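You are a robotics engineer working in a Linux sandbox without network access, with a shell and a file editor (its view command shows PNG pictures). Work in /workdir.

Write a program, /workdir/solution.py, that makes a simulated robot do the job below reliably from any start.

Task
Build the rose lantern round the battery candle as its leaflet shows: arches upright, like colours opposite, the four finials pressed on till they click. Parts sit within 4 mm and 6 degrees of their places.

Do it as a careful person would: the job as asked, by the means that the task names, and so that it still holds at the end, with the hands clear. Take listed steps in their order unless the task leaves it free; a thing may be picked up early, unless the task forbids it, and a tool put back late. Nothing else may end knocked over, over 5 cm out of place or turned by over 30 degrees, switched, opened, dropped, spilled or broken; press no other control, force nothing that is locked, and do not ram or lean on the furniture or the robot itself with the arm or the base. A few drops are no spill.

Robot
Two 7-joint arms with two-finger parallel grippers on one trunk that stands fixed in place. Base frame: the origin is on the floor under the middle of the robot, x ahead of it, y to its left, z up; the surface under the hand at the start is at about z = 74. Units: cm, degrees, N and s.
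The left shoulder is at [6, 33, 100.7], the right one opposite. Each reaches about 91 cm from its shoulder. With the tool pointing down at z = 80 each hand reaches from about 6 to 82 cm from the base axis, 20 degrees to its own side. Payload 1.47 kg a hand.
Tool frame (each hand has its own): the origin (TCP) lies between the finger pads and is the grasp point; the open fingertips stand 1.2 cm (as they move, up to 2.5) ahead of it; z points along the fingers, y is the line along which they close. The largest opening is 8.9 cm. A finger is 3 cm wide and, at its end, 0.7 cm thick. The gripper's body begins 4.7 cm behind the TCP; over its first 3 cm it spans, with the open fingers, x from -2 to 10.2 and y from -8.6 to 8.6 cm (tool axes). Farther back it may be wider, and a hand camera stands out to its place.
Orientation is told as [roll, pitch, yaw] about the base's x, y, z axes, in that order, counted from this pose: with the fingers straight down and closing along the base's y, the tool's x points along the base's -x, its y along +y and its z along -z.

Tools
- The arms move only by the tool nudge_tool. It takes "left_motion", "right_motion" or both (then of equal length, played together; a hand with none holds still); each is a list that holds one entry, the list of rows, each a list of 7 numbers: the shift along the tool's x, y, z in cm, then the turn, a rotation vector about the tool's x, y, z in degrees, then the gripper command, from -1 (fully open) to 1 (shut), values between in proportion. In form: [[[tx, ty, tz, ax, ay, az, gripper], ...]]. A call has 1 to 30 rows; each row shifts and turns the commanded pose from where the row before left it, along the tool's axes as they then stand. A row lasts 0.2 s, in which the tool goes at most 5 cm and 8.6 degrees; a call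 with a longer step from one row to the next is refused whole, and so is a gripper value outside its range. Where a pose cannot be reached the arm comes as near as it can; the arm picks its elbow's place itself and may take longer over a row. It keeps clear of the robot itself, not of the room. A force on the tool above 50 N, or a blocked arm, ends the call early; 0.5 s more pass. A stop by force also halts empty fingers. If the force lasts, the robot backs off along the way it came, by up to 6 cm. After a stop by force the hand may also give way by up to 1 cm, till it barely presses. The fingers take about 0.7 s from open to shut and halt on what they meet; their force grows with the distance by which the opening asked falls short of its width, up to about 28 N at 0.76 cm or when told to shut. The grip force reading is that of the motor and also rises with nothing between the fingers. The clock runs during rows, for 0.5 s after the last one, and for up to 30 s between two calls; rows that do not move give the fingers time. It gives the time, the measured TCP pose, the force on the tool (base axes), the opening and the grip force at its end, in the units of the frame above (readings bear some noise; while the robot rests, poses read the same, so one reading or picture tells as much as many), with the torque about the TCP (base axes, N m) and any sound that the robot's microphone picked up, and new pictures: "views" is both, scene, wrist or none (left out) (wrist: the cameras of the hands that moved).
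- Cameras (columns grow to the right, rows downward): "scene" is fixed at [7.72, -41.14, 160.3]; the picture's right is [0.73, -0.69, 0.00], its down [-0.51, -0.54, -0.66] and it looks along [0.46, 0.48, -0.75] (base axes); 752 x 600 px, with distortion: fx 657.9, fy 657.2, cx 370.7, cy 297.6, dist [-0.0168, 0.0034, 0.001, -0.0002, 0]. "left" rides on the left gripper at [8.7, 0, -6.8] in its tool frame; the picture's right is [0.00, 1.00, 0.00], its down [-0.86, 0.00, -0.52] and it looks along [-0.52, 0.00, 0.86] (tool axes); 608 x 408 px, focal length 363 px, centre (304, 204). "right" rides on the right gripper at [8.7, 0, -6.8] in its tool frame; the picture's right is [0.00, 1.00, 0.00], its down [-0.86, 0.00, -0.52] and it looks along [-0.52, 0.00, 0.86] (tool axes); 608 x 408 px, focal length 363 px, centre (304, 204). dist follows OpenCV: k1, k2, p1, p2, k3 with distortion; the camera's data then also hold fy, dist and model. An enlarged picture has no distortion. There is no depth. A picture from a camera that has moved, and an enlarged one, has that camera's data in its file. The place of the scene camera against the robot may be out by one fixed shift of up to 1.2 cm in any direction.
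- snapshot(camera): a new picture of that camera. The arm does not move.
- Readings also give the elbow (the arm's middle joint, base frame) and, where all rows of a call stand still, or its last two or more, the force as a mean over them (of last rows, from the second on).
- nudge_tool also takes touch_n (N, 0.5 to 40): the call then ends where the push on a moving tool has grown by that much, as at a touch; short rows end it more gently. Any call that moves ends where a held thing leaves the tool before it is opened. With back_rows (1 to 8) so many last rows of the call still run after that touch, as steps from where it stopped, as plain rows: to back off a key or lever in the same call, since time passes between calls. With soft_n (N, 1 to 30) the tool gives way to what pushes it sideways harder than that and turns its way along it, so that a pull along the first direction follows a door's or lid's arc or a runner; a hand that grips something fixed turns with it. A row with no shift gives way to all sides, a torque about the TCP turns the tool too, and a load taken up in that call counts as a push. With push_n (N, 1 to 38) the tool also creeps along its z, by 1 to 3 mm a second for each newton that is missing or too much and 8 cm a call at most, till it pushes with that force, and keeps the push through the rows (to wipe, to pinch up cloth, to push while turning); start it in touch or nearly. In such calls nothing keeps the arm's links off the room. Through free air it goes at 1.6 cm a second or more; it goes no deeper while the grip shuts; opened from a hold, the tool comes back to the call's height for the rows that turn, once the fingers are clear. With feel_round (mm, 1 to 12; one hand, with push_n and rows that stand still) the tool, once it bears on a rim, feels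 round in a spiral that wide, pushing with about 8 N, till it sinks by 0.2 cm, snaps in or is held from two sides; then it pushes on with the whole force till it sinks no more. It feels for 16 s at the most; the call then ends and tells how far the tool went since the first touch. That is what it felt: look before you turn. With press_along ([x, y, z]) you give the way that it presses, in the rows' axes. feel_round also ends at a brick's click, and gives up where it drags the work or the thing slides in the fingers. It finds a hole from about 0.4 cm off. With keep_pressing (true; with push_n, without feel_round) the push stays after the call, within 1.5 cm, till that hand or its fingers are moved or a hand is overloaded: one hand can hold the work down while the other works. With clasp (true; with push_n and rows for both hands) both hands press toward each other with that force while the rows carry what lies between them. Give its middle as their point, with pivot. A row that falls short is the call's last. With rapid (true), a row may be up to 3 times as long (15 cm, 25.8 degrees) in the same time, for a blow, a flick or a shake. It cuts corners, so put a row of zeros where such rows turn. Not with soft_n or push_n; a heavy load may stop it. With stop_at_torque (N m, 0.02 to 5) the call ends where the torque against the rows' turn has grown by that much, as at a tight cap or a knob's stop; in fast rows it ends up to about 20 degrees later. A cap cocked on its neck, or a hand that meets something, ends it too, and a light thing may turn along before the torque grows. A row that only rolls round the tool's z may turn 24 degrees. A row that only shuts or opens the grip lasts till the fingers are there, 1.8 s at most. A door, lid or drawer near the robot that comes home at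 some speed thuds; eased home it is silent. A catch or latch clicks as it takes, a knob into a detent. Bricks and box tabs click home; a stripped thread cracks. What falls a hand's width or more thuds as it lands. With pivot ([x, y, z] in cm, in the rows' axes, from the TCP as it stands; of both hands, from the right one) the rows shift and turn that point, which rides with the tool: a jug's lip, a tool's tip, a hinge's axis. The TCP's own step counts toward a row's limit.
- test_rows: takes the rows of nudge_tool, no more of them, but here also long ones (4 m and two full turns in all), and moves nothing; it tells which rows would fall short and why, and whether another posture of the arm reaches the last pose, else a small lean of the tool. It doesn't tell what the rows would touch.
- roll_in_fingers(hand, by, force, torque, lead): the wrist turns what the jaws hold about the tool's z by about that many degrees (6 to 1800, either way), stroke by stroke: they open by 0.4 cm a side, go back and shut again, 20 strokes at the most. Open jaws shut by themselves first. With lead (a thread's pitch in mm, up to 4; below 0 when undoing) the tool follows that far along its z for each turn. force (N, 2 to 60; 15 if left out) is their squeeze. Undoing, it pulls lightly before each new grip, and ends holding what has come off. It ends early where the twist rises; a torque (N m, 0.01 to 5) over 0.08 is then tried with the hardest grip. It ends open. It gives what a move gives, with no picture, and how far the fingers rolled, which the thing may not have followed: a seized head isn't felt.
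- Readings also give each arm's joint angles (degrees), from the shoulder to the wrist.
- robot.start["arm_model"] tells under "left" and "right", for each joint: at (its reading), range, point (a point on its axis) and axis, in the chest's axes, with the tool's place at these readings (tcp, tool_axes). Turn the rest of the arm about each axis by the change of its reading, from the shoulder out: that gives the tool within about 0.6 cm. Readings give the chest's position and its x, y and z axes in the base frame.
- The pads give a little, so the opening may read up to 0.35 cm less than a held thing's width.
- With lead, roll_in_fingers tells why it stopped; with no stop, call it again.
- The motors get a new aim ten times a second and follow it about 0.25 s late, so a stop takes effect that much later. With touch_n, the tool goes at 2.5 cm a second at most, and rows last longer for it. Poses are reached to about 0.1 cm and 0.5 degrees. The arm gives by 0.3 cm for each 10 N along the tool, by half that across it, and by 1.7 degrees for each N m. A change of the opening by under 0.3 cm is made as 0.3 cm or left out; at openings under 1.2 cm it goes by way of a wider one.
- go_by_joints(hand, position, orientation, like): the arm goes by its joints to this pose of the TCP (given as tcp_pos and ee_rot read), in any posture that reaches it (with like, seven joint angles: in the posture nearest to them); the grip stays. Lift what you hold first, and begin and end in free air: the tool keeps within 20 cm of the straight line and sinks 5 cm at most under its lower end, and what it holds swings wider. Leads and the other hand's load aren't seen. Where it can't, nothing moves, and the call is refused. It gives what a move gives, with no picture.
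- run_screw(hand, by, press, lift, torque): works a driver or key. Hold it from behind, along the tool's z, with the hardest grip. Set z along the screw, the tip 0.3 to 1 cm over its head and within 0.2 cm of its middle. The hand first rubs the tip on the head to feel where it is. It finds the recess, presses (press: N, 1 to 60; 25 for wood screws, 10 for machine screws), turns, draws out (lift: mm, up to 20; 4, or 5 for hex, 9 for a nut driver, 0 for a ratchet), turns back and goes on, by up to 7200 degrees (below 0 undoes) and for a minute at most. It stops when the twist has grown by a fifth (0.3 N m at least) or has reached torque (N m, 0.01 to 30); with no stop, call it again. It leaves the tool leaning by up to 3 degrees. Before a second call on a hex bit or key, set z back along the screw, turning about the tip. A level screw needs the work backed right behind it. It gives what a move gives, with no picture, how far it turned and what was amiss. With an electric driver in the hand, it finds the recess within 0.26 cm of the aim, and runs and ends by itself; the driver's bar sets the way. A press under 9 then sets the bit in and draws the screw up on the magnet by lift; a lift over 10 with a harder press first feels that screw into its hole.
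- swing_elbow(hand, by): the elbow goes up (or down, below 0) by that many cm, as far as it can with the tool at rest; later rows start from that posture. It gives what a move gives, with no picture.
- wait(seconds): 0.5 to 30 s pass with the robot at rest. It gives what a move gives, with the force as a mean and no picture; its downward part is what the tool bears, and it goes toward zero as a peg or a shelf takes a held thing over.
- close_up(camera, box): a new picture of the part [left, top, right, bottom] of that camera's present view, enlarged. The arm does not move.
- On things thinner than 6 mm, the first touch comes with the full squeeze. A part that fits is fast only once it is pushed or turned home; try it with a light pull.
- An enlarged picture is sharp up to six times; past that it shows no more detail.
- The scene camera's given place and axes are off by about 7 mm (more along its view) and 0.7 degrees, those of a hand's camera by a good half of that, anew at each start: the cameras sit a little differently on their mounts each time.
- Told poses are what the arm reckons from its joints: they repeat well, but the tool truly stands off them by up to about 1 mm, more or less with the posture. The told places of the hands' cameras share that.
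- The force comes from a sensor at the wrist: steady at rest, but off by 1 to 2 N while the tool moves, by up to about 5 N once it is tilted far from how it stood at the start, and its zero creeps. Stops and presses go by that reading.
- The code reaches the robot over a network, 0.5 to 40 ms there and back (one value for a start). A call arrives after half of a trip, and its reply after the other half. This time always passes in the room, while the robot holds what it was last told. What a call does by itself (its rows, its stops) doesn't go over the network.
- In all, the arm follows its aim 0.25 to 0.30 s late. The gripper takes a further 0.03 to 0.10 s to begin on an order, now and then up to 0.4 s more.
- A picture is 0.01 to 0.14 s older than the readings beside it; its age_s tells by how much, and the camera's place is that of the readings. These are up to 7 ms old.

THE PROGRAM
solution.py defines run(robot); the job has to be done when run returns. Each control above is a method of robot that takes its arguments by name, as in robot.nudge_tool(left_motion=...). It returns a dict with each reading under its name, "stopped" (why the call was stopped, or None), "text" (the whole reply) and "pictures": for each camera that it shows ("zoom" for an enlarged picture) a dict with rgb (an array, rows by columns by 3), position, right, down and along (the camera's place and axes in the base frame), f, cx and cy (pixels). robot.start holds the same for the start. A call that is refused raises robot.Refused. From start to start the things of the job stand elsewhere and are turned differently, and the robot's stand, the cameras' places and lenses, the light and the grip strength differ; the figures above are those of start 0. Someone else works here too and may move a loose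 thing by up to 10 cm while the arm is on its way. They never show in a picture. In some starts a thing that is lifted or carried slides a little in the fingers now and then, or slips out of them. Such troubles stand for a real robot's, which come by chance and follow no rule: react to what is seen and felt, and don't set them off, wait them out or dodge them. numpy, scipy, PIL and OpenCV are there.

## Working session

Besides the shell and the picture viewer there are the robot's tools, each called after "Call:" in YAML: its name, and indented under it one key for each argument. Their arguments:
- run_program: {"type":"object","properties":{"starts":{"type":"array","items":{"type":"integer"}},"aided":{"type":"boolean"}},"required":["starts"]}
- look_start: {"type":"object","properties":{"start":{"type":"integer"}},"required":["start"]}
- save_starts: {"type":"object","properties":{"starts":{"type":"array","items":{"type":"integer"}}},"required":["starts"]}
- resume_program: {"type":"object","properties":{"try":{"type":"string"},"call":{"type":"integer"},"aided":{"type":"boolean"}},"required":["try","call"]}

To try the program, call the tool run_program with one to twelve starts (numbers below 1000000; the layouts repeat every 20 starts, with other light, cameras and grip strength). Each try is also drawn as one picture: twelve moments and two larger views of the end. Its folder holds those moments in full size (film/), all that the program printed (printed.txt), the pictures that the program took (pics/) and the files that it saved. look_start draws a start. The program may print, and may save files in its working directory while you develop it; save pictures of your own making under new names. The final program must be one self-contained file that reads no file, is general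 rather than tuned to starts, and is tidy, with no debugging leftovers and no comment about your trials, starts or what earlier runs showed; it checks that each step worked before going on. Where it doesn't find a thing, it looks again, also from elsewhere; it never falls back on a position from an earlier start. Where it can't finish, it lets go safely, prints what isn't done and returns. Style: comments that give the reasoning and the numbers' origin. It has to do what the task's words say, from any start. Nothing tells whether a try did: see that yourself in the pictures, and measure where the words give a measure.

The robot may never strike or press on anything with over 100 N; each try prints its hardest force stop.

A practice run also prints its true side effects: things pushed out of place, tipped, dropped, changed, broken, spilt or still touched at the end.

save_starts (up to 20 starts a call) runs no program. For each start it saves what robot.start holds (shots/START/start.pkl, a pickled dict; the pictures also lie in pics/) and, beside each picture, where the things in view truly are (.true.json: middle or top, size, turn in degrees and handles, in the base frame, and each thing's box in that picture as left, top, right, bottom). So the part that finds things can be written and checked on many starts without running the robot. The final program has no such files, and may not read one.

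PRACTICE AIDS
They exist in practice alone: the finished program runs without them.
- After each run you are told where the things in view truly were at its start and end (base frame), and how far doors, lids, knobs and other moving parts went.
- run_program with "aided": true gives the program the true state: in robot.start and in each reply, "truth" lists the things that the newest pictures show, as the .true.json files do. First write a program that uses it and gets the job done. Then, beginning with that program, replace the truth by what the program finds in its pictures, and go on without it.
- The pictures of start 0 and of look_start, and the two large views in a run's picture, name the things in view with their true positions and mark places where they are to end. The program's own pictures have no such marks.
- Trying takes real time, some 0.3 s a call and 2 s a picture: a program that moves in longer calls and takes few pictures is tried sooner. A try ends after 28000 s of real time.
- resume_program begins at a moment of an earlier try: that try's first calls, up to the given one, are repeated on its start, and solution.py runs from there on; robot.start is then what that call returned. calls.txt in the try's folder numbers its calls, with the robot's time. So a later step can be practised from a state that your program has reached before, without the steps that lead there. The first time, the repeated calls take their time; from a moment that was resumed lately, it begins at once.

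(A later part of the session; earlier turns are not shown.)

View /workdir/tmp/sheet0.png

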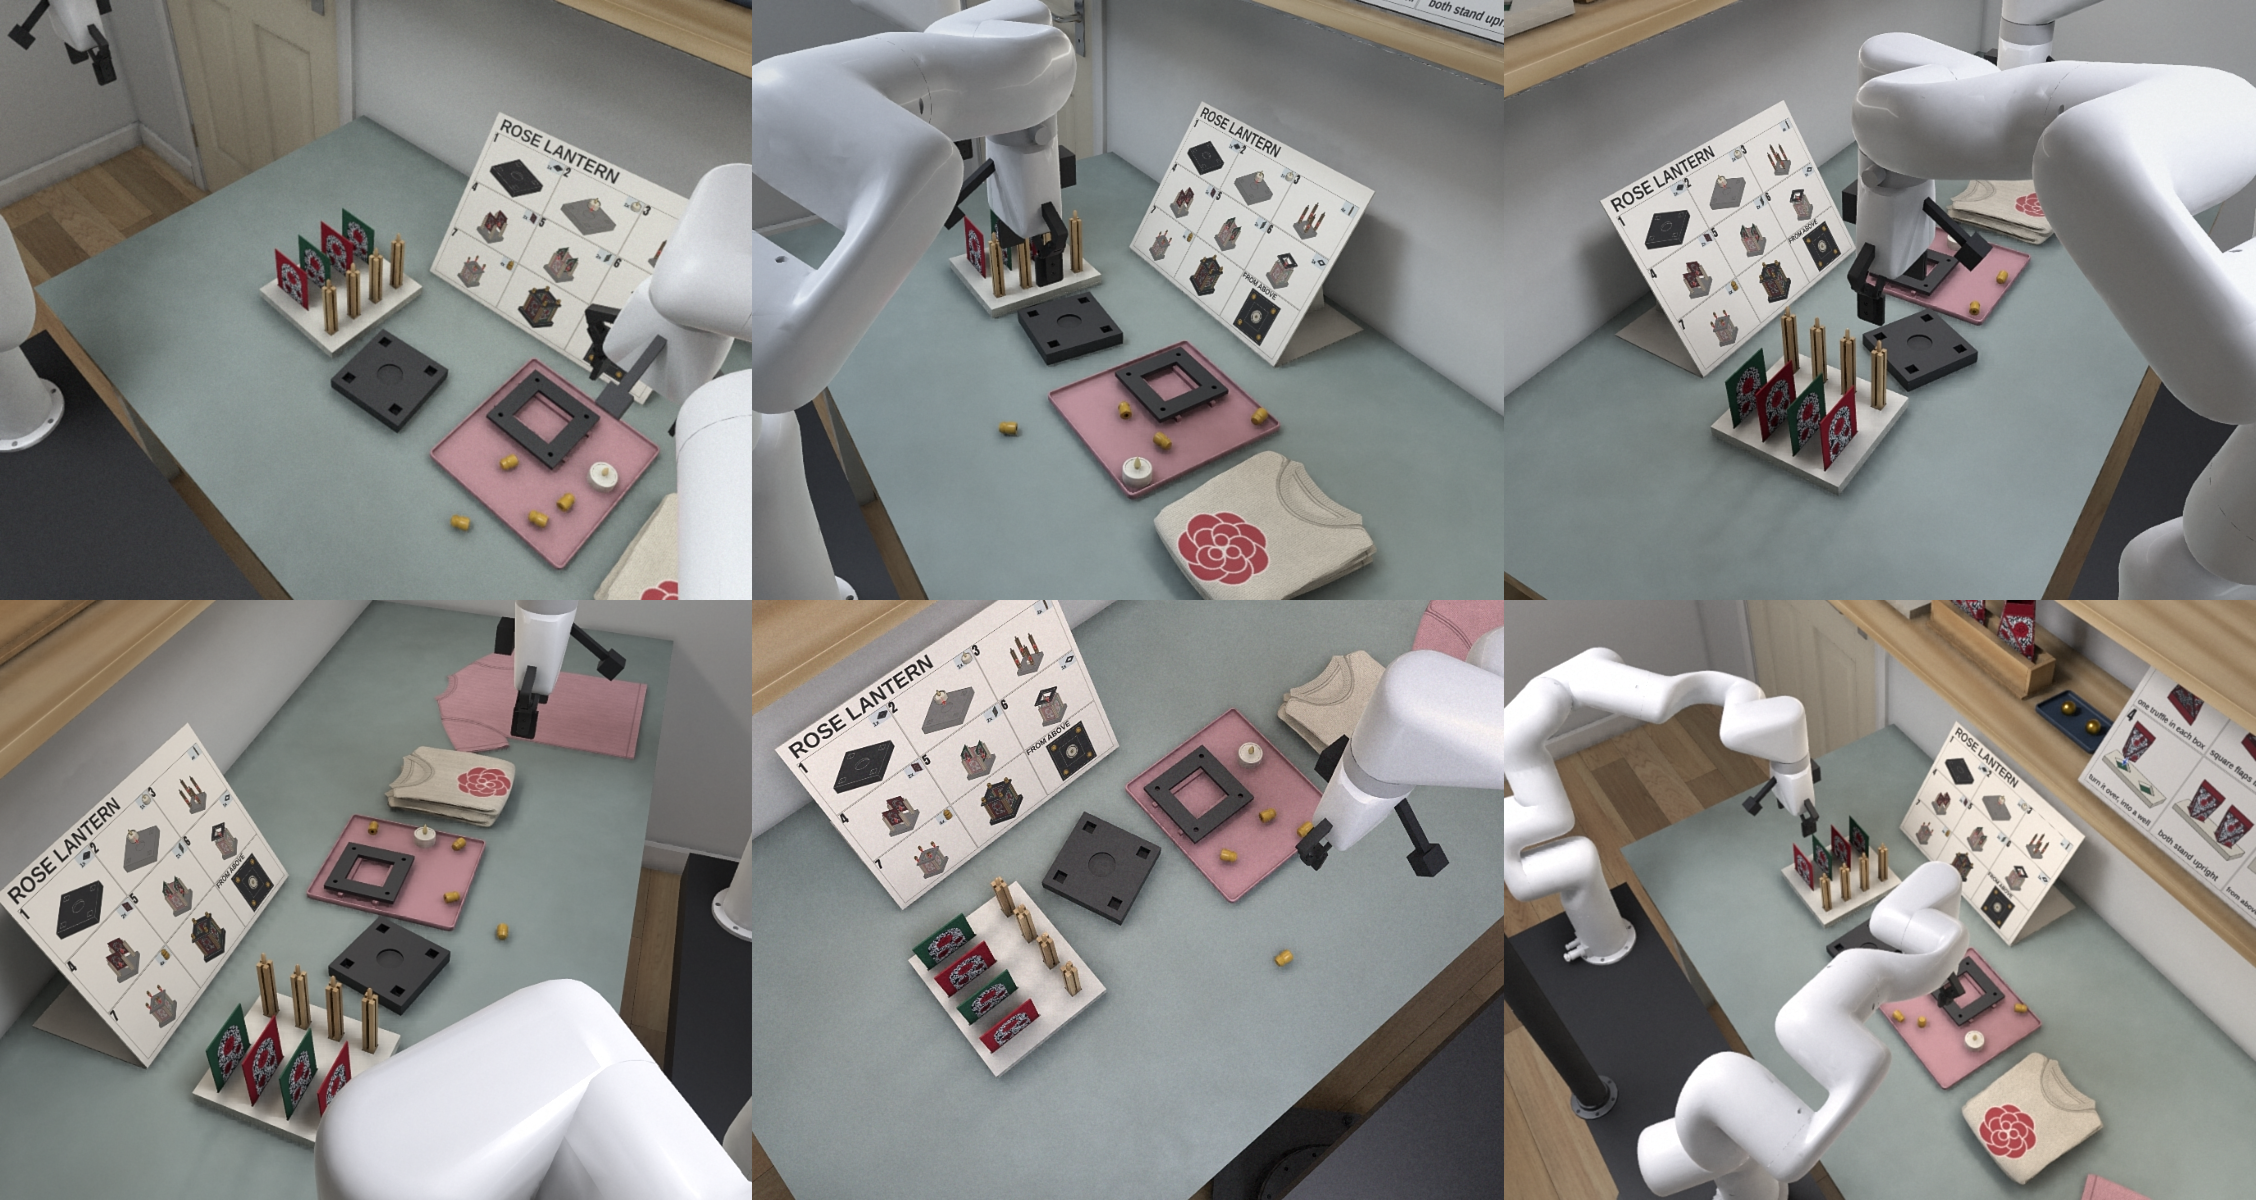

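View /workdir/tmp/sheet6.png

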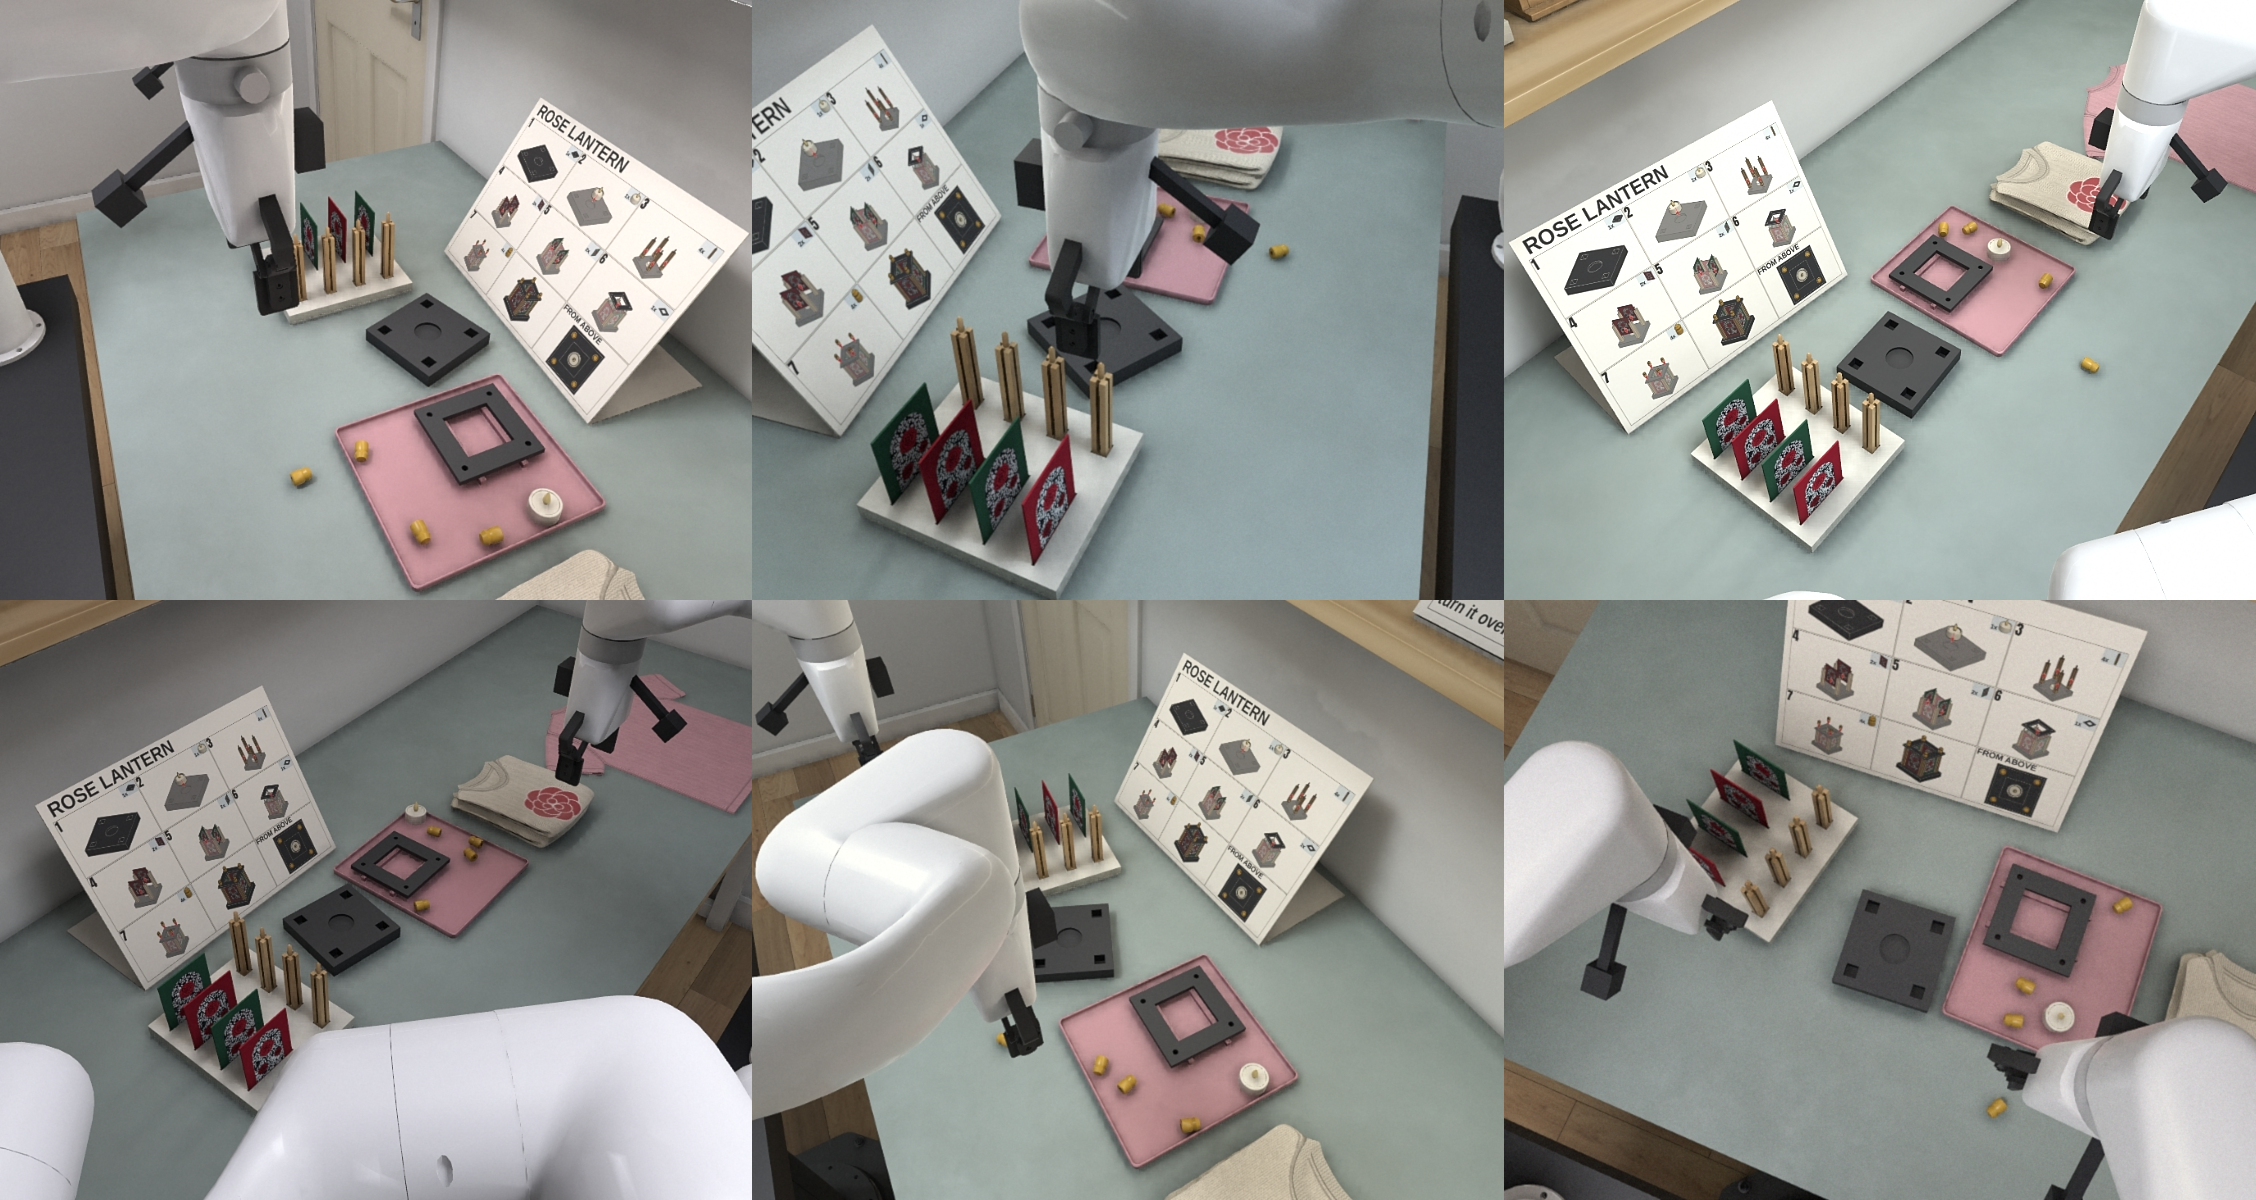

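```bash
cd /workdir; python3 -c "
import json,pickle
for i in range(20):
    t=json.load(open(f'shots/{i}/pics/000_scene.true.json'))['things']
    d=pickle.load(open(f'shots/{i}/start.pkl','rb'))
    print(i,'L',d['left_tcp_pos'],'R',d['right_tcp_pos'],d['chest position'],d['pictures']['scene']['position'])
    s={}
    for x in t: s.setdefault(x['name'].replace('lantern ','').replace(' window panel','').replace('grooved ',''),[]).append((*x['centre'],int(x['yaw']),x['tilt']))
    print('  ',str(s).replace(' ',''))
" | head -c 14000
```

```text
0 L [45.05, 66.76, 103.04] R [55.59, -33.07, 100.75] [-0.01, 0.01, 100.71] [  7.72 -41.14 160.3 ]
   {'plinth':[(50.5,-1.0,75.2,-173,0)],'post':[(50.0,12.0,81.3,-90,0),(55.0,12.0,81.3,-90,0),(60.0,12.0,81.3,-90,0),(65.0,12.0,81.3,-90,0)],'red':[(50.2,22.0,79.5,-90,2),(60.2,22.0,79.5,-90,2)],'green':[(55.2,22.0,79.5,-90,2),(65.2,22.0,79.5,-90,2)],'crown':[(62.0,-21.8,75.6,-90,0)],'batterycandle':[(60.2,-33.3,76.3,-43,0)],'finial':[(41.1,-23.7,74.8,119,90),(52.5,-22.8,75.2,160,90),(53.7,-31.9,75.2,35,90),(48.9,-30.6,75.2,65,90)],'partstray':[(58.0,-25.3,74.6,-90,0)]}
1 L [48.35, 22.7, 100.14] R [40.99, -21.51, 103.86] [-0.01, -0.03, 100.7] [  8.52 -93.66 151.74]
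   {'plinth':[(56.1,-1.5,75.2,174,0)],'post':[(50.0,12.0,81.3,-90,0),(55.0,12.0,81.3,-90,0),(60.0,12.0,81.3,-90,0),(65.0,12.0,81.3,-90,0)],'red':[(50.2,22.0,79.5,-90,2),(60.2,22.0,79.5,-90,2)],'green':[(55.2,22.0,79.5,-90,2),(65.2,22.0,79.5,-90,2)],'crown':[(62.0,-21.8,75.6,-90,0)],'batterycandle':[(48.3,-34.0,76.3,150,0)],'finial':[(37.8,-17.3,74.8,144,90),(53.3,-22.8,75.2,69,90),(54.4,-31.0,75.2,-90,90),(68.5,-34.0,75.2,157,90)],'panelrack':[(57.5,18.0,75.0,-90,0)]}
2 L [43.82, 14.75, 103.75] R [47.37, -29.5, 104.01] [-0.0, 0.01, 100.69] [ 10.03  77.9  156.68]
   {'plinth':[(51.2,-7.8,75.2,-28,0)],'post':[(50.0,7.0,81.3,-90,0),(55.0,7.0,81.3,-90,0),(60.0,7.0,81.3,-90,0),(65.0,7.0,81.3,-90,0)],'red':[(50.2,17.0,79.5,-90,2),(60.2,17.0,79.5,-90,2)],'green':[(55.2,17.0,79.5,-90,2),(65.2,17.0,79.5,-90,2)],'crown':[(62.0,-26.8,75.6,-90,0)],'batterycandle':[(59.3,-38.7,76.3,-112,0)],'finial':[(48.0,-21.9,75.2,21,90),(54.7,-40.2,75.2,65,90),(66.7,-39.2,75.2,104,90),(47.5,-32.1,75.2,6,90)],'partstray':[(58.0,-30.3,74.6,-90,0)]}
3 L [37.41, 57.87, 109.12] R [44.88, -24.75, 108.32] [0.0, 0.0, 100.68] [ 33.17  73.39 162.29]
   {'plinth':[(57.5,-3.4,75.2,-107,0)],'post':[(55.2,12.4,81.3,-94,0),(60.1,12.1,81.3,-94,0),(65.1,11.7,81.3,-94,0),(70.1,11.3,81.3,-94,0)],'red':[(56.1,22.4,79.5,-94,2),(66.1,21.6,79.5,-94,2)],'green':[(61.1,22.0,79.5,-94,2),(71.1,21.2,79.5,-94,2)],'crown':[(67.0,-21.8,75.6,-90,0)],'batterycandle':[(61.0,-33.9,76.3,-152,0)],'finial':[(43.1,-15.6,74.8,100,90),(55.0,-33.9,75.2,156,90),(70.6,-33.9,75.2,-169,90),(52.5,-20.6,75.2,-52,90)],'partstray':[(63.0,-25.3,74.6,-90,0)]}
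4 L [34.62, 60.94, 106.82] R [43.9, -14.79, 102.63] [-0.0, 0.02, 100.7] [ 29.82  27.36 183.49]
   {'plinth':[(66.9,2.3,75.2,-157,0)],'post':[(55.0,17.0,81.3,-90,0),(60.0,17.0,81.3,-90,0),(65.0,17.0,81.3,-90,0),(70.0,17.0,81.3,-90,0)],'red':[(55.2,27.0,79.5,-90,2),(65.2,27.0,79.5,-90,2)],'green':[(60.2,27.0,79.5,-90,2),(70.2,27.0,79.5,-90,2)],'crown':[(67.0,-16.8,75.6,-90,0)],'batterycandle':[(67.0,-27.5,76.3,-90,0)],'finial':[(39.7,-8.8,74.8,85,90),(57.6,-22.7,75.2,-13,90),(52.3,-25.2,75.2,0,92),(56.4,-13.5,75.2,-54,90)],'partstray':[(63.0,-20.3,74.6,-90,0)]}
5 L [49.36, 20.27, 98.77] R [47.87, -26.98, 99.54] [-0.01, 0.01, 100.71] [ -1.04 -82.78 216.97]
   {'plinth':[(51.1,-2.8,75.2,4,0)],'post':[(50.0,12.0,81.3,-90,0),(55.0,12.0,81.3,-90,0),(60.0,12.0,81.3,-90,0),(65.0,12.0,81.3,-90,0)],'red':[(50.2,22.0,79.5,-90,2),(60.2,22.0,79.5,-90,2)],'green':[(55.2,22.0,79.5,-90,2),(65.2,22.0,79.5,-90,2)],'crown':[(62.0,-21.8,75.6,-90,0)],'batterycandle':[(56.5,-32.1,76.3,-1,0)],'finial':[(50.5,-22.8,75.6,-90,0),(69.0,-31.6,75.2,46,90),(47.5,-19.1,75.2,5,90)],'panelrack':[(57.5,18.0,75.0,-90,0)],'partstray':[(58.0,-25.3,74.6,-90,0)]}
6 L [43.69, 25.47, 103.4] R [37.41, -11.69, 108.9] [0.02, -0.01, 100.69] [ 27.86 -54.48 139.14]
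   {'plinth':[(64.5,6.6,75.2,109,0)],'post':[(50.0,22.0,81.3,-90,0),(55.0,22.0,81.3,-90,0),(60.0,22.0,81.3,-90,0),(65.0,22.0,81.3,-90,0)],'red':[(50.2,32.0,79.5,-90,2),(60.2,32.0,79.5,-90,2)],'green':[(55.2,32.0,79.5,-90,2),(65.2,32.0,79.5,-90,2)],'crown':[(62.0,-11.8,75.6,-90,0)],'batterycandle':[(63.4,-24.2,76.3,159,0)],'finial':[(39.6,-8.7,74.8,4,90),(55.8,-24.8,75.2,84,90),(47.4,-8.7,75.2,-28,92),(49.1,-21.4,75.2,-1,90)],'panelrack':[(57.5,28.0,75.0,-90,0)]}
7 L [48.38, 22.64, 99.89] R [42.52, -18.38, 106.74] [-0.0, 0.01, 100.7] [ 33.56  63.81 137.94]
   {'plinth':[(56.0,1.6,75.2,-35,0)],'post':[(50.3,17.9,81.3,-95,0),(55.3,17.5,81.3,-95,0),(60.3,17.0,81.3,-95,0),(65.2,16.6,81.3,-95,0)],'red':[(51.4,27.9,79.5,-95,2),(61.4,27.0,79.5,-95,2)],'green':[(56.4,27.4,79.5,-95,2),(66.3,26.5,79.5,-95,2)],'crown':[(62.0,-16.8,75.6,-90,0)],'batterycandle':[(51.6,-27.4,76.3,-14,0)],'finial':[(39.6,-22.1,74.8,-139,90),(50.8,-22.1,75.2,-75,90),(56.6,-25.9,75.2,13,90),(68.7,-27.0,75.2,139,90)],'panelrack':[(58.3,23.2,75.0,-95,0)]}
8 L [34.53, 61.14, 102.23] R [42.53, -18.32, 100.39] [0.0, -0.0, 100.69] [ 20.55  61.54 166.71]
   {'plinth':[(60.7,3.1,75.2,3,0)],'post':[(55.0,17.0,81.3,-90,0),(60.0,17.0,81.3,-90,0),(65.0,17.0,81.3,-90,0),(70.0,17.0,81.3,-90,0)],'red':[(55.2,27.0,79.5,-90,2),(65.2,27.0,79.5,-90,2)],'green':[(60.2,27.0,79.5,-90,2),(70.2,27.0,79.5,-90,2)],'crown':[(66.2,-15.6,75.6,-91,0)],'batterycandle':[(61.7,-25.8,76.3,26,0)],'finial':[(38.5,-13.9,74.8,177,90),(52.1,-24.3,75.2,94,90),(71.7,-24.2,75.2,133,90),(68.5,-27.2,75.2,120,90)],'partstray':[(62.1,-19.0,74.6,-91,0)]}
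9 L [40.3, 53.59, 107.99] R [45.47, -35.24, 105.97] [0.0, -0.01, 100.69] [ 11.64  51.71 164.27]
   {'plinth':[(70.1,-14.1,75.2,78,0)],'post':[(60.0,2.0,81.3,-90,0),(65.0,2.0,81.3,-90,0),(70.0,2.0,81.3,-90,0),(75.0,2.0,81.3,-90,0)],'red':[(60.2,12.0,79.5,-90,2),(70.2,12.0,79.5,-90,2)],'green':[(65.2,12.0,79.5,-90,2),(75.2,12.0,79.5,-90,2)],'crown':[(72.0,-31.8,75.6,-90,0)],'batterycandle':[(78.3,-44.6,76.3,-147,0)],'finial':[(63.3,-26.2,75.2,-125,90),(73.0,-42.8,75.2,15,90),(65.6,-45.0,75.2,46,90),(64.5,-41.6,75.2,26,90)],'partstray':[(68.0,-35.3,74.6,-90,0)]}
10 L [45.26, 20.31, 102.62] R [48.04, -24.81, 101.59] [0.0, -0.01, 100.7] [ 45.36 -57.27 151.09]
   {'plinth':[(62.8,-2.1,75.2,67,0)],'post':[(59.5,13.0,81.3,-95,0),(64.5,12.6,81.3,-95,0),(69.5,12.2,81.3,-95,0),(74.5,11.7,81.3,-95,0)],'red':[(60.6,23.0,79.5,-95,2),(70.6,22.1,79.5,-95,2)],'green':[(65.6,22.5,79.5,-95,2),(75.5,21.7,79.5,-95,2)],'crown':[(72.0,-21.8,75.6,-90,0)],'batterycandle':[(74.7,-34.2,76.3,101,0)],'finial':[(47.9,-13.1,74.8,130,90),(57.7,-23.0,75.2,-133,90),(64.3,-35.4,75.2,23,90),(59.9,-26.9,75.2,42,90)],'partstray':[(68.0,-25.3,74.6,-90,0)]}
11 L [46.57, 24.81, 102.03] R [43.71, -15.44, 106.04] [0.0, 0.01, 100.68] [ 35.32  -0.19 172.24]
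   {'plinth':[(55.8,4.7,75.2,-176,0)],'post':[(54.1,23.2,81.3,-101,0),(59.0,22.2,81.3,-101,0),(63.9,21.2,81.3,-101,0),(68.8,20.2,81.3,-101,0)],'red':[(56.2,33.0,79.5,-101,2),(66.0,31.0,79.5,-101,2)],'green':[(61.1,32.0,79.5,-101,2),(70.9,30.0,79.5,-101,2)],'crown':[(67.0,-11.8,75.6,-90,0)],'batterycandle':[(55.6,-18.2,76.3,-89,0)],'finial':[(41.8,-14.6,74.8,151,90),(53.0,-12.8,75.2,101,90),(73.1,-21.4,75.2,140,90),(58.0,-12.7,75.2,94,90)],'panelrack':[(62.6,27.6,75.0,-101,0)]}
12 L [34.91, 60.68, 108.44] R [42.98, -17.13, 100.62] [0.01, -0.01, 100.69] [ 33.58  79.58 160.61]
   {'plinth':[(62.1,1.6,75.2,102,0)],'post':[(55.0,17.0,81.3,-90,0),(60.0,17.0,81.3,-90,0),(65.0,17.0,81.3,-90,0),(70.0,17.0,81.3,-90,0)],'red':[(55.2,27.0,79.5,-90,2),(65.2,27.0,79.5,-90,2)],'green':[(60.2,27.0,79.5,-90,2),(70.2,27.0,79.5,-90,2)],'crown':[(67.0,-16.8,75.6,-90,0)],'batterycandle':[(71.3,-28.7,76.3,59,0)],'finial':[(52.7,-10.8,75.2,-64,90),(60.3,-25.5,75.2,166,90),(56.5,-16.1,75.2,-23,90),(83.1,-22.1,74.8,78,90)],'partstray':[(63.0,-20.3,74.6,-90,0)]}
13 L [36.44, 14.18, 108.44] R [42.7, -17.78, 106.35] [0.0, -0.01, 100.69] [ 35.52 -73.65 130.59]
   {'plinth':[(55.0,-2.0,75.2,-175,0)],'post':[(50.0,12.0,81.3,-90,0),(55.0,12.0,81.3,-90,0),(60.0,12.0,81.3,-90,0),(65.0,12.0,81.3,-90,0)],'red':[(50.2,22.0,79.5,-90,2),(60.2,22.0,79.5,-90,2)],'green':[(55.2,22.0,79.5,-90,2),(65.2,22.0,79.5,-90,2)],'crown':[(62.0,-21.8,75.6,-90,0)],'batterycandle':[(65.7,-34.2,76.3,-167,0)],'finial':[(52.9,-16.4,75.2,68,90),(57.5,-29.9,75.2,62,90),(49.3,-34.0,75.2,98,90),(47.4,-30.0,75.2,-49,90)],'partstray':[(58.0,-25.3,74.6,-90,0)]}
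14 L [41.28, 21.04, 109.32] R [43.4, -16.12, 106.84] [-0.01, 0.01, 100.71] [ 44.61  68.47 134.84]
   {'plinth':[(64.8,2.0,75.2,-52,0)],'post':[(55.0,17.0,81.3,-90,0),(60.0,17.0,81.3,-90,0),(65.0,17.0,81.3,-90,0),(70.0,17.0,81.3,-90,0)],'red':[(55.2,27.0,79.5,-90,2),(65.2,27.0,79.5,-90,2)],'green':[(60.2,27.0,79.5,-90,2),(70.2,27.0,79.5,-90,2)],'crown':[(67.0,-16.8,75.6,-90,0)],'batterycandle':[(56.1,-29.2,76.3,-14,0)],'finial':[(46.7,-6.0,74.8,-151,90),(56.0,-20.9,75.2,171,90),(72.5,-29.3,75.2,141,90),(72.8,-25.8,75.2,85,90)],'partstray':[(63.0,-20.3,74.6,-90,0)]}
15 L [44.98, 66.85, 98.62] R [47.8, -26.47, 100.98] [0.0, 0.0, 100.7] [ 25.22  33.71 181.75]
   {'plinth':[(62.4,-1.2,75.2,-90,0)],'post':[(55.0,12.0,81.3,-90,0),(60.0,12.0,81.3,-90,0),(65.0,12.0,81.3,-90,0),(70.0,12.0,81.3,-90,0)],'red':[(55.2,22.0,79.5,-90,2),(65.2,22.0,79.5,-90,2)],'green':[(60.2,22.0,79.5,-90,2),(70.2,22.0,79.5,-90,2)],'crown':[(67.0,-21.8,75.6,-90,0)],'batterycandle':[(67.0,-32.5,76.3,-90,0)],'finial':[(46.5,-11.5,74.8,102,90),(55.5,-22.8,75.6,-90,0),(56.4,-30.8,75.2,-172,90),(59.3,-34.5,75.2,13,90)],'partstray':[(63.0,-25.3,74.6,-90,0)]}
16 L [45.14, 10.13, 103.21] R [44.17, -30.82, 101.37] [-0.0, 0.02, 100.69] [-16.8  -74.95 218.21]
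   {'plinth':[(63.9,-11.9,75.2,-173,0)],'post':[(50.0,2.0,81.3,-90,0),(55.0,2.0,81.3,-90,0),(60.0,2.0,81.3,-90,0),(65.0,2.0,81.3,-90,0)],'red':[(50.2,12.0,79.5,-90,2),(60.2,12.0,79.5,-90,2)],'green':[(55.2,12.0,79.5,-90,2),(65.2,12.0,79.5,-90,2)],'crown':[(62.0,-31.8,75.6,-90,0)],'batterycandle':[(49.3,-33.5,76.3,-47,0)],'finial':[(40.6,-22.6,74.8,133,90),(51.1,-40.5,75.2,33,90),(54.2,-44.7,75.2,4,90),(55.0,-41.2,75.2,67,90)],'panelrack':[(57.5,8.0,75.0,-90,0)]}
17 L [34.59, 61.03, 107.71] R [42.3, -18.76, 106.67] [-0.01, -0.0, 100.69] [ 13.42  60.53 165.36]
   {'plinth':[(61.4,2.2,75.2,-77,0)],'post':[(55.0,17.0,81.3,-90,0),(60.0,17.0,81.3,-90,0),(65.0,17.0,81.3,-90,0),(70.0,17.0,81.3,-90,0)],'red':[(55.2,27.0,79.5,-90,2),(65.2,27.0,79.5,-90,2)],'green':[(60.2,27.0,79.5,-90,2),(70.2,27.0,79.5,-90,2)],'crown':[(67.0,-16.8,75.6,-90,0)],'batterycandle':[(56.8,-27.0,76.3,-95,0)],'finial':[(42.5,-14.4,74.8,-149,90),(52.8,-21.9,75.2,48,90),(74.0,-28.9,75.2,46,90),(55.0,-17.5,75.2,63,90)],'partstray':[(63.0,-20.3,74.6,-90,0)]}
18 L [40.87, 21.77, 107.62] R [37.33, -11.82, 108.01] [0.0, 0.01, 100.69] [ 42.55  74.37 132.8 ]
   {'plinth':[(60.2,7.4,75.2,-19,0)],'post':[(50.0,22.0,81.3,-90,0),(55.0,22.0,81.3,-90,0),(60.0,22.0,81.3,-90,0),(65.0,22.0,81.3,-90,0)],'red':[(50.2,32.0,79.5,-90,2),(60.2,32.0,79.5,-90,2)],'green':[(55.2,32.0,79.5,-90,2),(65.2,32.0,79.5,-90,2)],'crown':[(62.0,-11.8,75.6,-90,0)],'batterycandle':[(48.2,-23.2,76.3,-115,0)],'finial':[(41.6,-14.6,74.8,74,90),(53.6,-16.1,75.2,163,90),(56.5,-25.1,75.2,-100,90),(67.5,-24.7,75.2,149,90)],'panelrack':[(57.5,28.0,75.0,-90,0)]}
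19 L [41.43, 20.59, 108.25] R [42.93, -17.3, 107.47] [-0.01, 0.01, 100.69] [ 22.98  89.49 173.41]
   {'plinth':[(63.8,7.6,75.2,172,0)],'post':[(50.0,22.0,81.3,-90,0),(55.0,22.0,81.3,-90,0),(60.0,22.0,81.3,-90,0),(65.0,22.0,81.3,-90,0)],'red':[(50.2,32.0,79.5,-90,2),(60.2,32.0,79.5,-90,2)],'green':[(55.2,32.0,79.5,-90,2),(65.2,32.0,79.5,-90,2)],'crown':[(62.0,-11.8,75.6,-90,0)],'batterycandle':[(63.0,-24.5,76.3,144,0)],'finial':[(36.0,-14.8,74.8,-13,90),(77.7,-27.8,74.8,-116,90),(47.4,-20.1,75.2,-117,90),(53.2,-13.0,75.2,-88,90)],'partstray':[(58.0,-15.3,74.6,-90,0)]}
```

```bash
cd /workdir; mkdir -p dev; cat > dev/lib0.py <<'EOF'
import numpy as np, cv2, pickle
from scipy.spatial.transform import Rotation as Rot
R0=np.diag([-1.,1.,-1.])
def rot_of(rpy): return Rot.from_euler('xyz',rpy,degrees=True).as_matrix()@R0
def rpy_of(R): return Rot.from_matrix(R@R0.T).as_euler('xyz',degrees=True)
class Arm:
    def __init__(s,robot,side):
        s.r=robot; s.side=side; s.g=-1.; s.last=robot.start
        s.p=np.array(robot.start[side+'_tcp_pos']); s.R=rot_of(robot.start[side+'_ee_rot'])
        s.g=1-2*min(1,robot.start[side+'_gripper_width']/8.89)
    def meas(s): return np.array(s.last[s.side+'_tcp_pos']),rot_of(s.last[s.side+'_ee_rot'])
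    def rows(s,p,R,step=4.,turn=8.,g=None):
        g=s.g if g is None else g
        rv=Rot.from_matrix(s.R.T@R).as_rotvec(degrees=True)
        n=int(max(1,np.ceil(np.linalg.norm(p-s.p)/step),np.ceil(np.linalg.norm(rv)/turn)))
        out=[];Rc=s.R
        for i in range(n):
            out.append([*(Rc.T@(p-s.p)/n),*(rv/n),g]); Rc=Rc@Rot.from_rotvec(rv/n,degrees=True).as_matrix()
        return [[float(v) for v in r] for r in out]
    def go(s,p,R=None,step=4.,turn=8.,g=None,**kw):
        p=np.array(p,float); R=s.R if R is None else R
        rows=s.rows(p,R,step,turn,g)
        if g is not None: s.g=g
        for i in range(0,len(rows),30):
            s.last=s.r.nudge_tool(**{s.side+'_motion':[rows[i:i+30]]},**kw)
            if s.last['stopped']: break
        s.p,s.R=p,R
        mp,mR=s.meas()
        print(s.side,'go',p.round(2),'->',mp.round(2),'rot err',Rot.from_matrix(R.T@mR).as_rotvec(degrees=True).round(1),s.last['stopped'],s.last[s.side+'_ft_force'],s.last[s.side+'_gripper_width'],s.last[s.side+'_joint angles'])
        if s.last['stopped']: s.p,s.R=mp,mR
        return s.last
EOF
cat dev/lib0.py > solution.py; cat >> solution.py <<'EOF'
def run(robot):
    r=robot
    print(r.start.keys())
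    L=Arm(r,'left'); Rr=Arm(r,'right')
    o=r.close_up(camera='scene',box=[20,0,380,320]); print(o['text']); print({k:v for k,v in o['pictures']['zoom'].items() if k!='rgb'})
    # leaflet with the right camera
    Rr.go([55,-8,104],rot_of([0,-25,0]))
    o=r.snapshot(camera='right')
    for b in ([100,0,400,200],[300,0,600,200],[100,200,400,400],[300,200,600,400]):
        r.close_up(camera='right',box=b)
    Rr.go([60,2,92],rot_of([0,0,0]))
    o=r.snapshot(camera='right'); print(o['text'])
    r.close_up(camera='right',box=[150,50,450,300])
    Rr.go([62,-17,88],rot_of([0,0,0]))
    r.snapshot(camera='right')
    Rr.go([48,-20,84],rot_of([0,0,0]))
    r.snapshot(camera='right')
    Rr.go([45,-25,100],rot_of([0,0,0]))
    L.go([50,18,97],rot_of([0,0,0]))
    r.snapshot(camera='left')
    L.go([44,22,92],rot_of([0,-20,0]))
    o=r.snapshot(camera='left')
    print(o['truth'])
    print(r.test_rows(left_motion=[[[0,0,-5,0,0,170,-1]]]))
EOF
```

```text
(no output)
```

Call:
run_program:
  starts: [4]
  aided: true

```text
start 4: the program ran to its end; ended at 14 s after 20 calls; force stops 0; side effects: none; picture: runs/002_start4/film.png
truly, at the start (base frame, cm): lantern plinth middle [66.9, 2.3, 75.2], turned -157.0 degrees; grooved post middle [55.0, 17.0, 81.3], turned -90.0 degrees; red window panel middle [55.2, 27.0, 79.5], turned -90.0 degrees; grooved post middle [60.0, 17.0, 81.3], turned -90.0 degrees; green window panel middle [60.2, 27.0, 79.5], turned -90.0 degrees; grooved post middle [65.0, 17.0, 81.3], turned -90.0 degrees; red window panel middle [65.2, 27.0, 79.5], turned -90.0 degrees; grooved post middle [70.0, 17.0, 81.3], turned -90.0 degrees; green window panel middle [70.2, 27.0, 79.5], turned -90.0 degrees; lantern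 crown middle [67.0, -16.8, 75.6], turned -90.0 degrees; battery candle middle [67.0, -27.5, 76.3], turned -90.0 degrees; finial middle [39.7, -8.8, 74.8], turned 85.0 degrees; finial middle [57.6, -22.7, 75.2], turned -13.0 degrees; finial middle [52.3, -25.2, 75.2], turned 0.0 degrees; finial middle [56.4, -13.5, 75.2], turned -54.0 degrees; lantern parts tray middle [63.0, -20.3, 74.6], turned -90.0 degrees
truly, at the end (base frame, cm): lantern plinth middle [66.9, 2.3, 75.2], turned -157.0 degrees; grooved post middle [55.0, 17.0, 81.3], turned -90.0 degrees; red window panel middle [55.2, 27.0, 79.5], turned -90.0 degrees; grooved post middle [60.0, 17.0, 81.3], turned -90.0 degrees; green window panel middle [60.2, 27.0, 79.5], turned -90.0 degrees; grooved post middle [65.0, 17.0, 81.3], turned -90.0 degrees; red window panel middle [65.2, 27.0, 79.5], turned -90.0 degrees; grooved post middle [70.0, 17.0, 81.3], turned -90.0 degrees; green window panel middle [70.2, 27.0, 79.5], turned -90.0 degrees; lantern crown middle [67.0, -16.8, 75.6], turned -90.0 degrees; battery candle middle [67.0, -27.5, 76.3], turned -90.0 degrees; finial middle [39.7, -8.8, 74.8], turned 85.0 degrees; finial middle [57.6, -22.7, 75.2], turned -13.0 degrees; finial middle [52.3, -25.2, 75.2], turned 0.0 degrees; finial middle [56.4, -13.5, 75.2], turned -54.0 degrees; panel rack middle [62.5, 23.0, 75.0], turned -90.0 degrees
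56.4, -13.5, 75.2], 'size': [1.7, 1.7, 2.5], 'yaw': -54.0, 'tilt': 90, 'foot_top_z': [74.2, 76.3]}, {'name': 'panel rack', 'centre': [62.5, 23.0, 75.0], 'size': [19.0, 21.0, 2.0], 'yaw': -90.0, 'tilt': 0, 'foot_top_z': [74.0, 76.0]}]
{'stopped': None, 'text': 'every row is in reach', 'every row is in reach': '', 'truth': [{'name': 'lantern plinth', 'centre': [66.9, 2.3, 75.2], 'size': [13.0, 13.0, 2.4], 'yaw': -157.0, 'tilt': 0, 'foot_top_z': [74.0, 76.4]}, {'name': 'grooved post', 'centre': [55.0, 17.0, 81.3], 'size': [1.6, 1.6, 13.4], 'yaw': -90.0, 'tilt': 0, 'foot_top_z': [74.6, 88.0]}, {'name': 'red window panel', 'centre': [55.2, 27.0, 79.5], 'size': [8.0, 0.2, 9.9], 'yaw': -90.0, 'tilt': 2, 'foot_top_z': [74.6, 84.5]}, {'name': 'grooved post', 'centre': [60.0, 17.0, 81.3], 'size': [1.6, 1.6, 13.4], 'yaw': -90.0, 'tilt': 0, 'foot_top_z': [74.6, 88.0]}, {'name': 'green window panel', 'centre': [60.2, 27.0, 79.5], 'size': [8.0, 0.2, 9.9], 'yaw': -90.0, 'tilt': 2, 'foot_top_z': [74.6, 84.5]}, {'name': 'grooved post', 'centre': [65.0, 17.0, 81.3], 'size': [1.6, 1.6, 13.4], 'yaw': -90.0, 'tilt': 0, 'foot_top_z': [74.6, 88.0]}, {'name': 'red window panel', 'centre': [65.2, 27.0, 79.5], 'size': [8.0, 0.2, 9.9], 'yaw': -90.0, 'tilt': 2, 'foot_top_z': [74.6, 84.5]}, {'name': 'grooved post', 'centre': [70.0, 17.0, 81.3], 'size': [1.6, 1.6, 13.4], 'yaw': -90.0, 'tilt': 0, 'foot_top_z': [74.6, 88.0]}, {'name': 'green window panel', 'centre': [70.2, 27.0, 79.5], 'size': [8.0, 0.2, 9.9], 'yaw': -90.0, 'tilt': 2, 'foot_top_z': [74.6, 84.5]}, {'name': 'lantern crown', 'centre': [67.0, -16.8, 75.6], 'size': [12.0, 12.0, 0.8], 'yaw': -90.0, 'tilt': 0, 'foot_top_z': [75.2, 76.0]}, {'name': 'battery candle', 'centre': [67.0, -27.5, 76.3], 'size': [3.8, 3.8, 3.8], 'yaw': -90.0, 'tilt':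 0, 'foot_top_z': [74.4, 78.2]}, {'name': 'finial', 'centre': [39.7, -8.8, 74.8], 'size': [1.7, 1.7, 2.5], 'yaw': 85.0, 'tilt': 90, 'foot_top_z': [74.0, 75.7]}, {'name': 'finial', 'centre': [57.6, -22.7, 75.2], 'size': [1.7, 1.7, 2.5], 'yaw': -13.0, 'tilt': 90, 'foot_top_z': [74.2, 76.3]}, {'name': 'finial', 'centre': [52.3, -25.2, 75.2], 'size': [1.7, 1.7, 2.5], 'yaw': 0.0, 'tilt': 92, 'foot_top_z': [74.0, 76.5]}, {'name': 'finial', 'centre': [56.4, -13.5, 75.2], 'size': [1.7, 1.7, 2.5], 'yaw': -54.0, 'tilt': 90, 'foot_top_z': [74.2, 76.3]}, {'name': 'panel rack', 'centre': [62.5, 23.0, 75.0], 'size': [19.0, 21.0, 2.0], 'yaw': -90.0, 'tilt': 0, 'foot_top_z': [74.0, 76.0]}], 'pictures': {}}
```

```bash
cd /workdir; ls -R runs/002_start4; cat runs/002_start4/printed.txt | cut -c1-300 | head -70; cat runs/002_start4/calls.txt | cut -c1-200
```

```text
runs/002_start4:
calls.txt
film
film.png
pics
printed.txt
solution.py

runs/002_start4/film:
00_0s.png
01_0s.png
02_6s.png
03_6s.png
04_6s.png
05_6s.png
06_12s.png
07_12s.png
08_12s.png
09_12s.png
10_14s.png
11_14s.png

runs/002_start4/pics:
000_left.json
000_left.png
000_right.json
000_right.png
000_scene.json
000_scene.png
001_zoom.json
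001_zoom.png
003_right.json
003_right.png
004_zoom.json
004_zoom.png
005_zoom.json
005_zoom.png
006_zoom.json
006_zoom.png
007_zoom.json
007_zoom.png
009_right.json
009_right.png
010_zoom.json
010_zoom.png
013_right.json
013_right.png
015_right.json
015_right.png
019_left.json
019_left.png
021_left.json
021_left.png
dict_keys(['stopped', 'text', 'time_s', 'left_tcp_pos', 'left_ee_rot', 'left_ft_force', 'left_moment', 'left_gripper_width', 'left_finger_force', 'left_joint angles', 'left_elbow', 'right_tcp_pos', 'right_ee_rot', 'right_ft_force', 'right_moment', 'right_gripper_width', 'right_finger_force', 'right_
1.86 times; it has an f, cx and cy of its own
{'position': array([ 29.82,  27.36, 183.49]), 'right': array([-0.6337, -0.7736,  0.    ]), 'down': array([-0.7234,  0.5925, -0.3545]), 'along': array([ 0.2742, -0.2246, -0.9351]), 'f': 1474.7, 'cx': 694.9, 'cy': 557.3, 'age_s': 0.086}
right go [ 55.  -8. 104.] -> [ 54.99  -8.02 104.04] rot err [0.1 0.2 0.2] None [0.0, 0.4, 0.1] 8.88 [82.5, -2.6, -50.7, 114.3, -20.1, 47.6, -137.3]
right go [60.  2. 92.] -> [60.05  1.97 92.07] rot err [ 0.   0.  -0.1] None [0.4, 0.6, 0.8] 8.88 [56.3, 42.5, -36.7, 71.3, 24.8, 73.9, -160.0]
taken
right go [ 62. -17.  88.] -> [ 61.99 -16.92  87.99] rot err [-0.1 -0.1 -0.1] None [0.3, 0.4, -0.1] 8.88 [42.5, 29.9, -32.1, 96.1, 18.0, 59.1, -175.6]
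right go [ 48. -20.  84.] -> [ 47.98 -19.88  83.95] rot err [-0.1 -0.2 -0.1] None [-0.1, 0.1, 0.4] 8.88 [51.1, 6.5, -33.8, 133.6, 5.6, 40.9, -166.9]
right go [ 45. -25. 100.] -> [ 45.03 -25.05 100.03] rot err [-0.1  0.  -0.1] None [-0.1, -0.3, 0.0] 8.88 [50.4, -18.4, -34.7, 126.6, -11.0, 69.0, -159.0]
left go [50. 18. 97.] -> [50.03 17.99 96.96] rot err [-0.1  0.3  0. ] None [0.1, 0.8, -0.4] 8.88 [-76.2, -29.0, 83.5, 115.6, 30.5, 71.1, 175.4]
left go [44. 22. 92.] -> [43.98 21.97 92.05] rot err [ 0.  -0.  -0.2] None [-0.5, -0.4, 0.2] 8.88 [-46.5, -49.3, 63.7, 149.9, 55.5, 47.8, 158.7]
[{'name': 'lantern plinth', 'centre': [66.9, 2.3, 75.2], 'size': [13.0, 13.0, 2.4], 'yaw': -157.0, 'tilt': 0, 'foot_top_z': [74.0, 76.4]}, {'name': 'grooved post', 'centre': [55.0, 17.0, 81.3], 'size': [1.6, 1.6, 13.4], 'yaw': -90.0, 'tilt': 0, 'foot_top_z': [74.6, 88.0]}, {'name': 'red window panel
{'stopped': None, 'text': 'every row is in reach', 'every row is in reach': '', 'truth': [{'name': 'lantern plinth', 'centre': [66.9, 2.3, 75.2], 'size': [13.0, 13.0, 2.4], 'yaw': -157.0, 'tilt': 0, 'foot_top_z': [74.0, 76.4]}, {'name': 'grooved post', 'centre': [55.0, 17.0, 81.3], 'size': [1.6, 1.6
1 0.1 s close_up
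2 1.4 s nudge_tool
3 1.5 s snapshot
4 1.5 s close_up
5 1.5 s close_up
6 1.6 s close_up
7 1.6 s close_up
8 3.2 s nudge_tool
9 3.2 s snapshot
10 3.2 s close_up
11 5.6 s nudge_tool
12 5.7 s snapshot
13 7.0 s nudge_tool
14 7.0 s snapshot
15 9.4 s nudge_tool
16 12.4 s nudge_tool
17 12.4 s snapshot
18 13.6 s nudge_tool
19 13.6 s snapshot
20 13.7 s test_rows
```

View /workdir/runs/002_start4/pics/001_zoom.png

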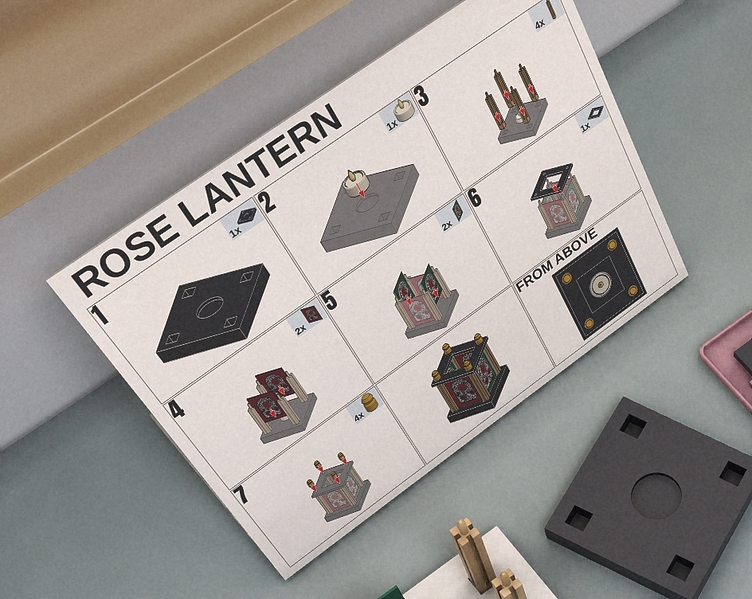

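```bash
cd /workdir; cat > dev/mont.py <<'EOF'
import sys
from PIL import Image, ImageDraw
def mont(out,files,cols=2,scale=1.0):
    ims=[Image.open(f).convert('RGB') for f in files]
    ims=[i.resize((int(i.width*scale),int(i.height*scale)),Image.LANCZOS) for i in ims]
    w=max(i.width for i in ims);h=max(i.height for i in ims)
    rows=(len(ims)+cols-1)//cols
    W=Image.new('RGB',(w*cols,h*rows))
    for k,i in enumerate(ims):
        W.paste(i,(w*(k%cols),h*(k//cols)))
        ImageDraw.Draw(W).text((w*(k%cols)+3,h*(k//cols)+3),files[k][-28:],fill=(255,255,0))
    W.save(out)
if __name__=='__main__':
    mont(sys.argv[1],sys.argv[4:],int(sys.argv[2]),float(sys.argv[3]))
EOF
P=runs/002_start4/pics; python3 dev/mont.py tmp/a.png 2 1 $P/004_zoom.png $P/005_zoom.png $P/006_zoom.png $P/007_zoom.png;  python3 dev/mont.py tmp/b.png 3 1 $P/003_right.png $P/009_right.png $P/013_right.png $P/015_right.png $P/019_left.png $P/021_left.png; cat $P/004_zoom.json; file $P/004_zoom.png
```

```text
{"position": [44.38, -7.88, 106.5], "right": [0.0028, 1.0, 0.0007], "down": [0.559, -0.002, 0.8292], "along": [0.8292, -0.0018, -0.5591], "f": 734.8, "cx": 413.4, "cy": 413.4, "age_s": 0.101}bash: file: command not found
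```

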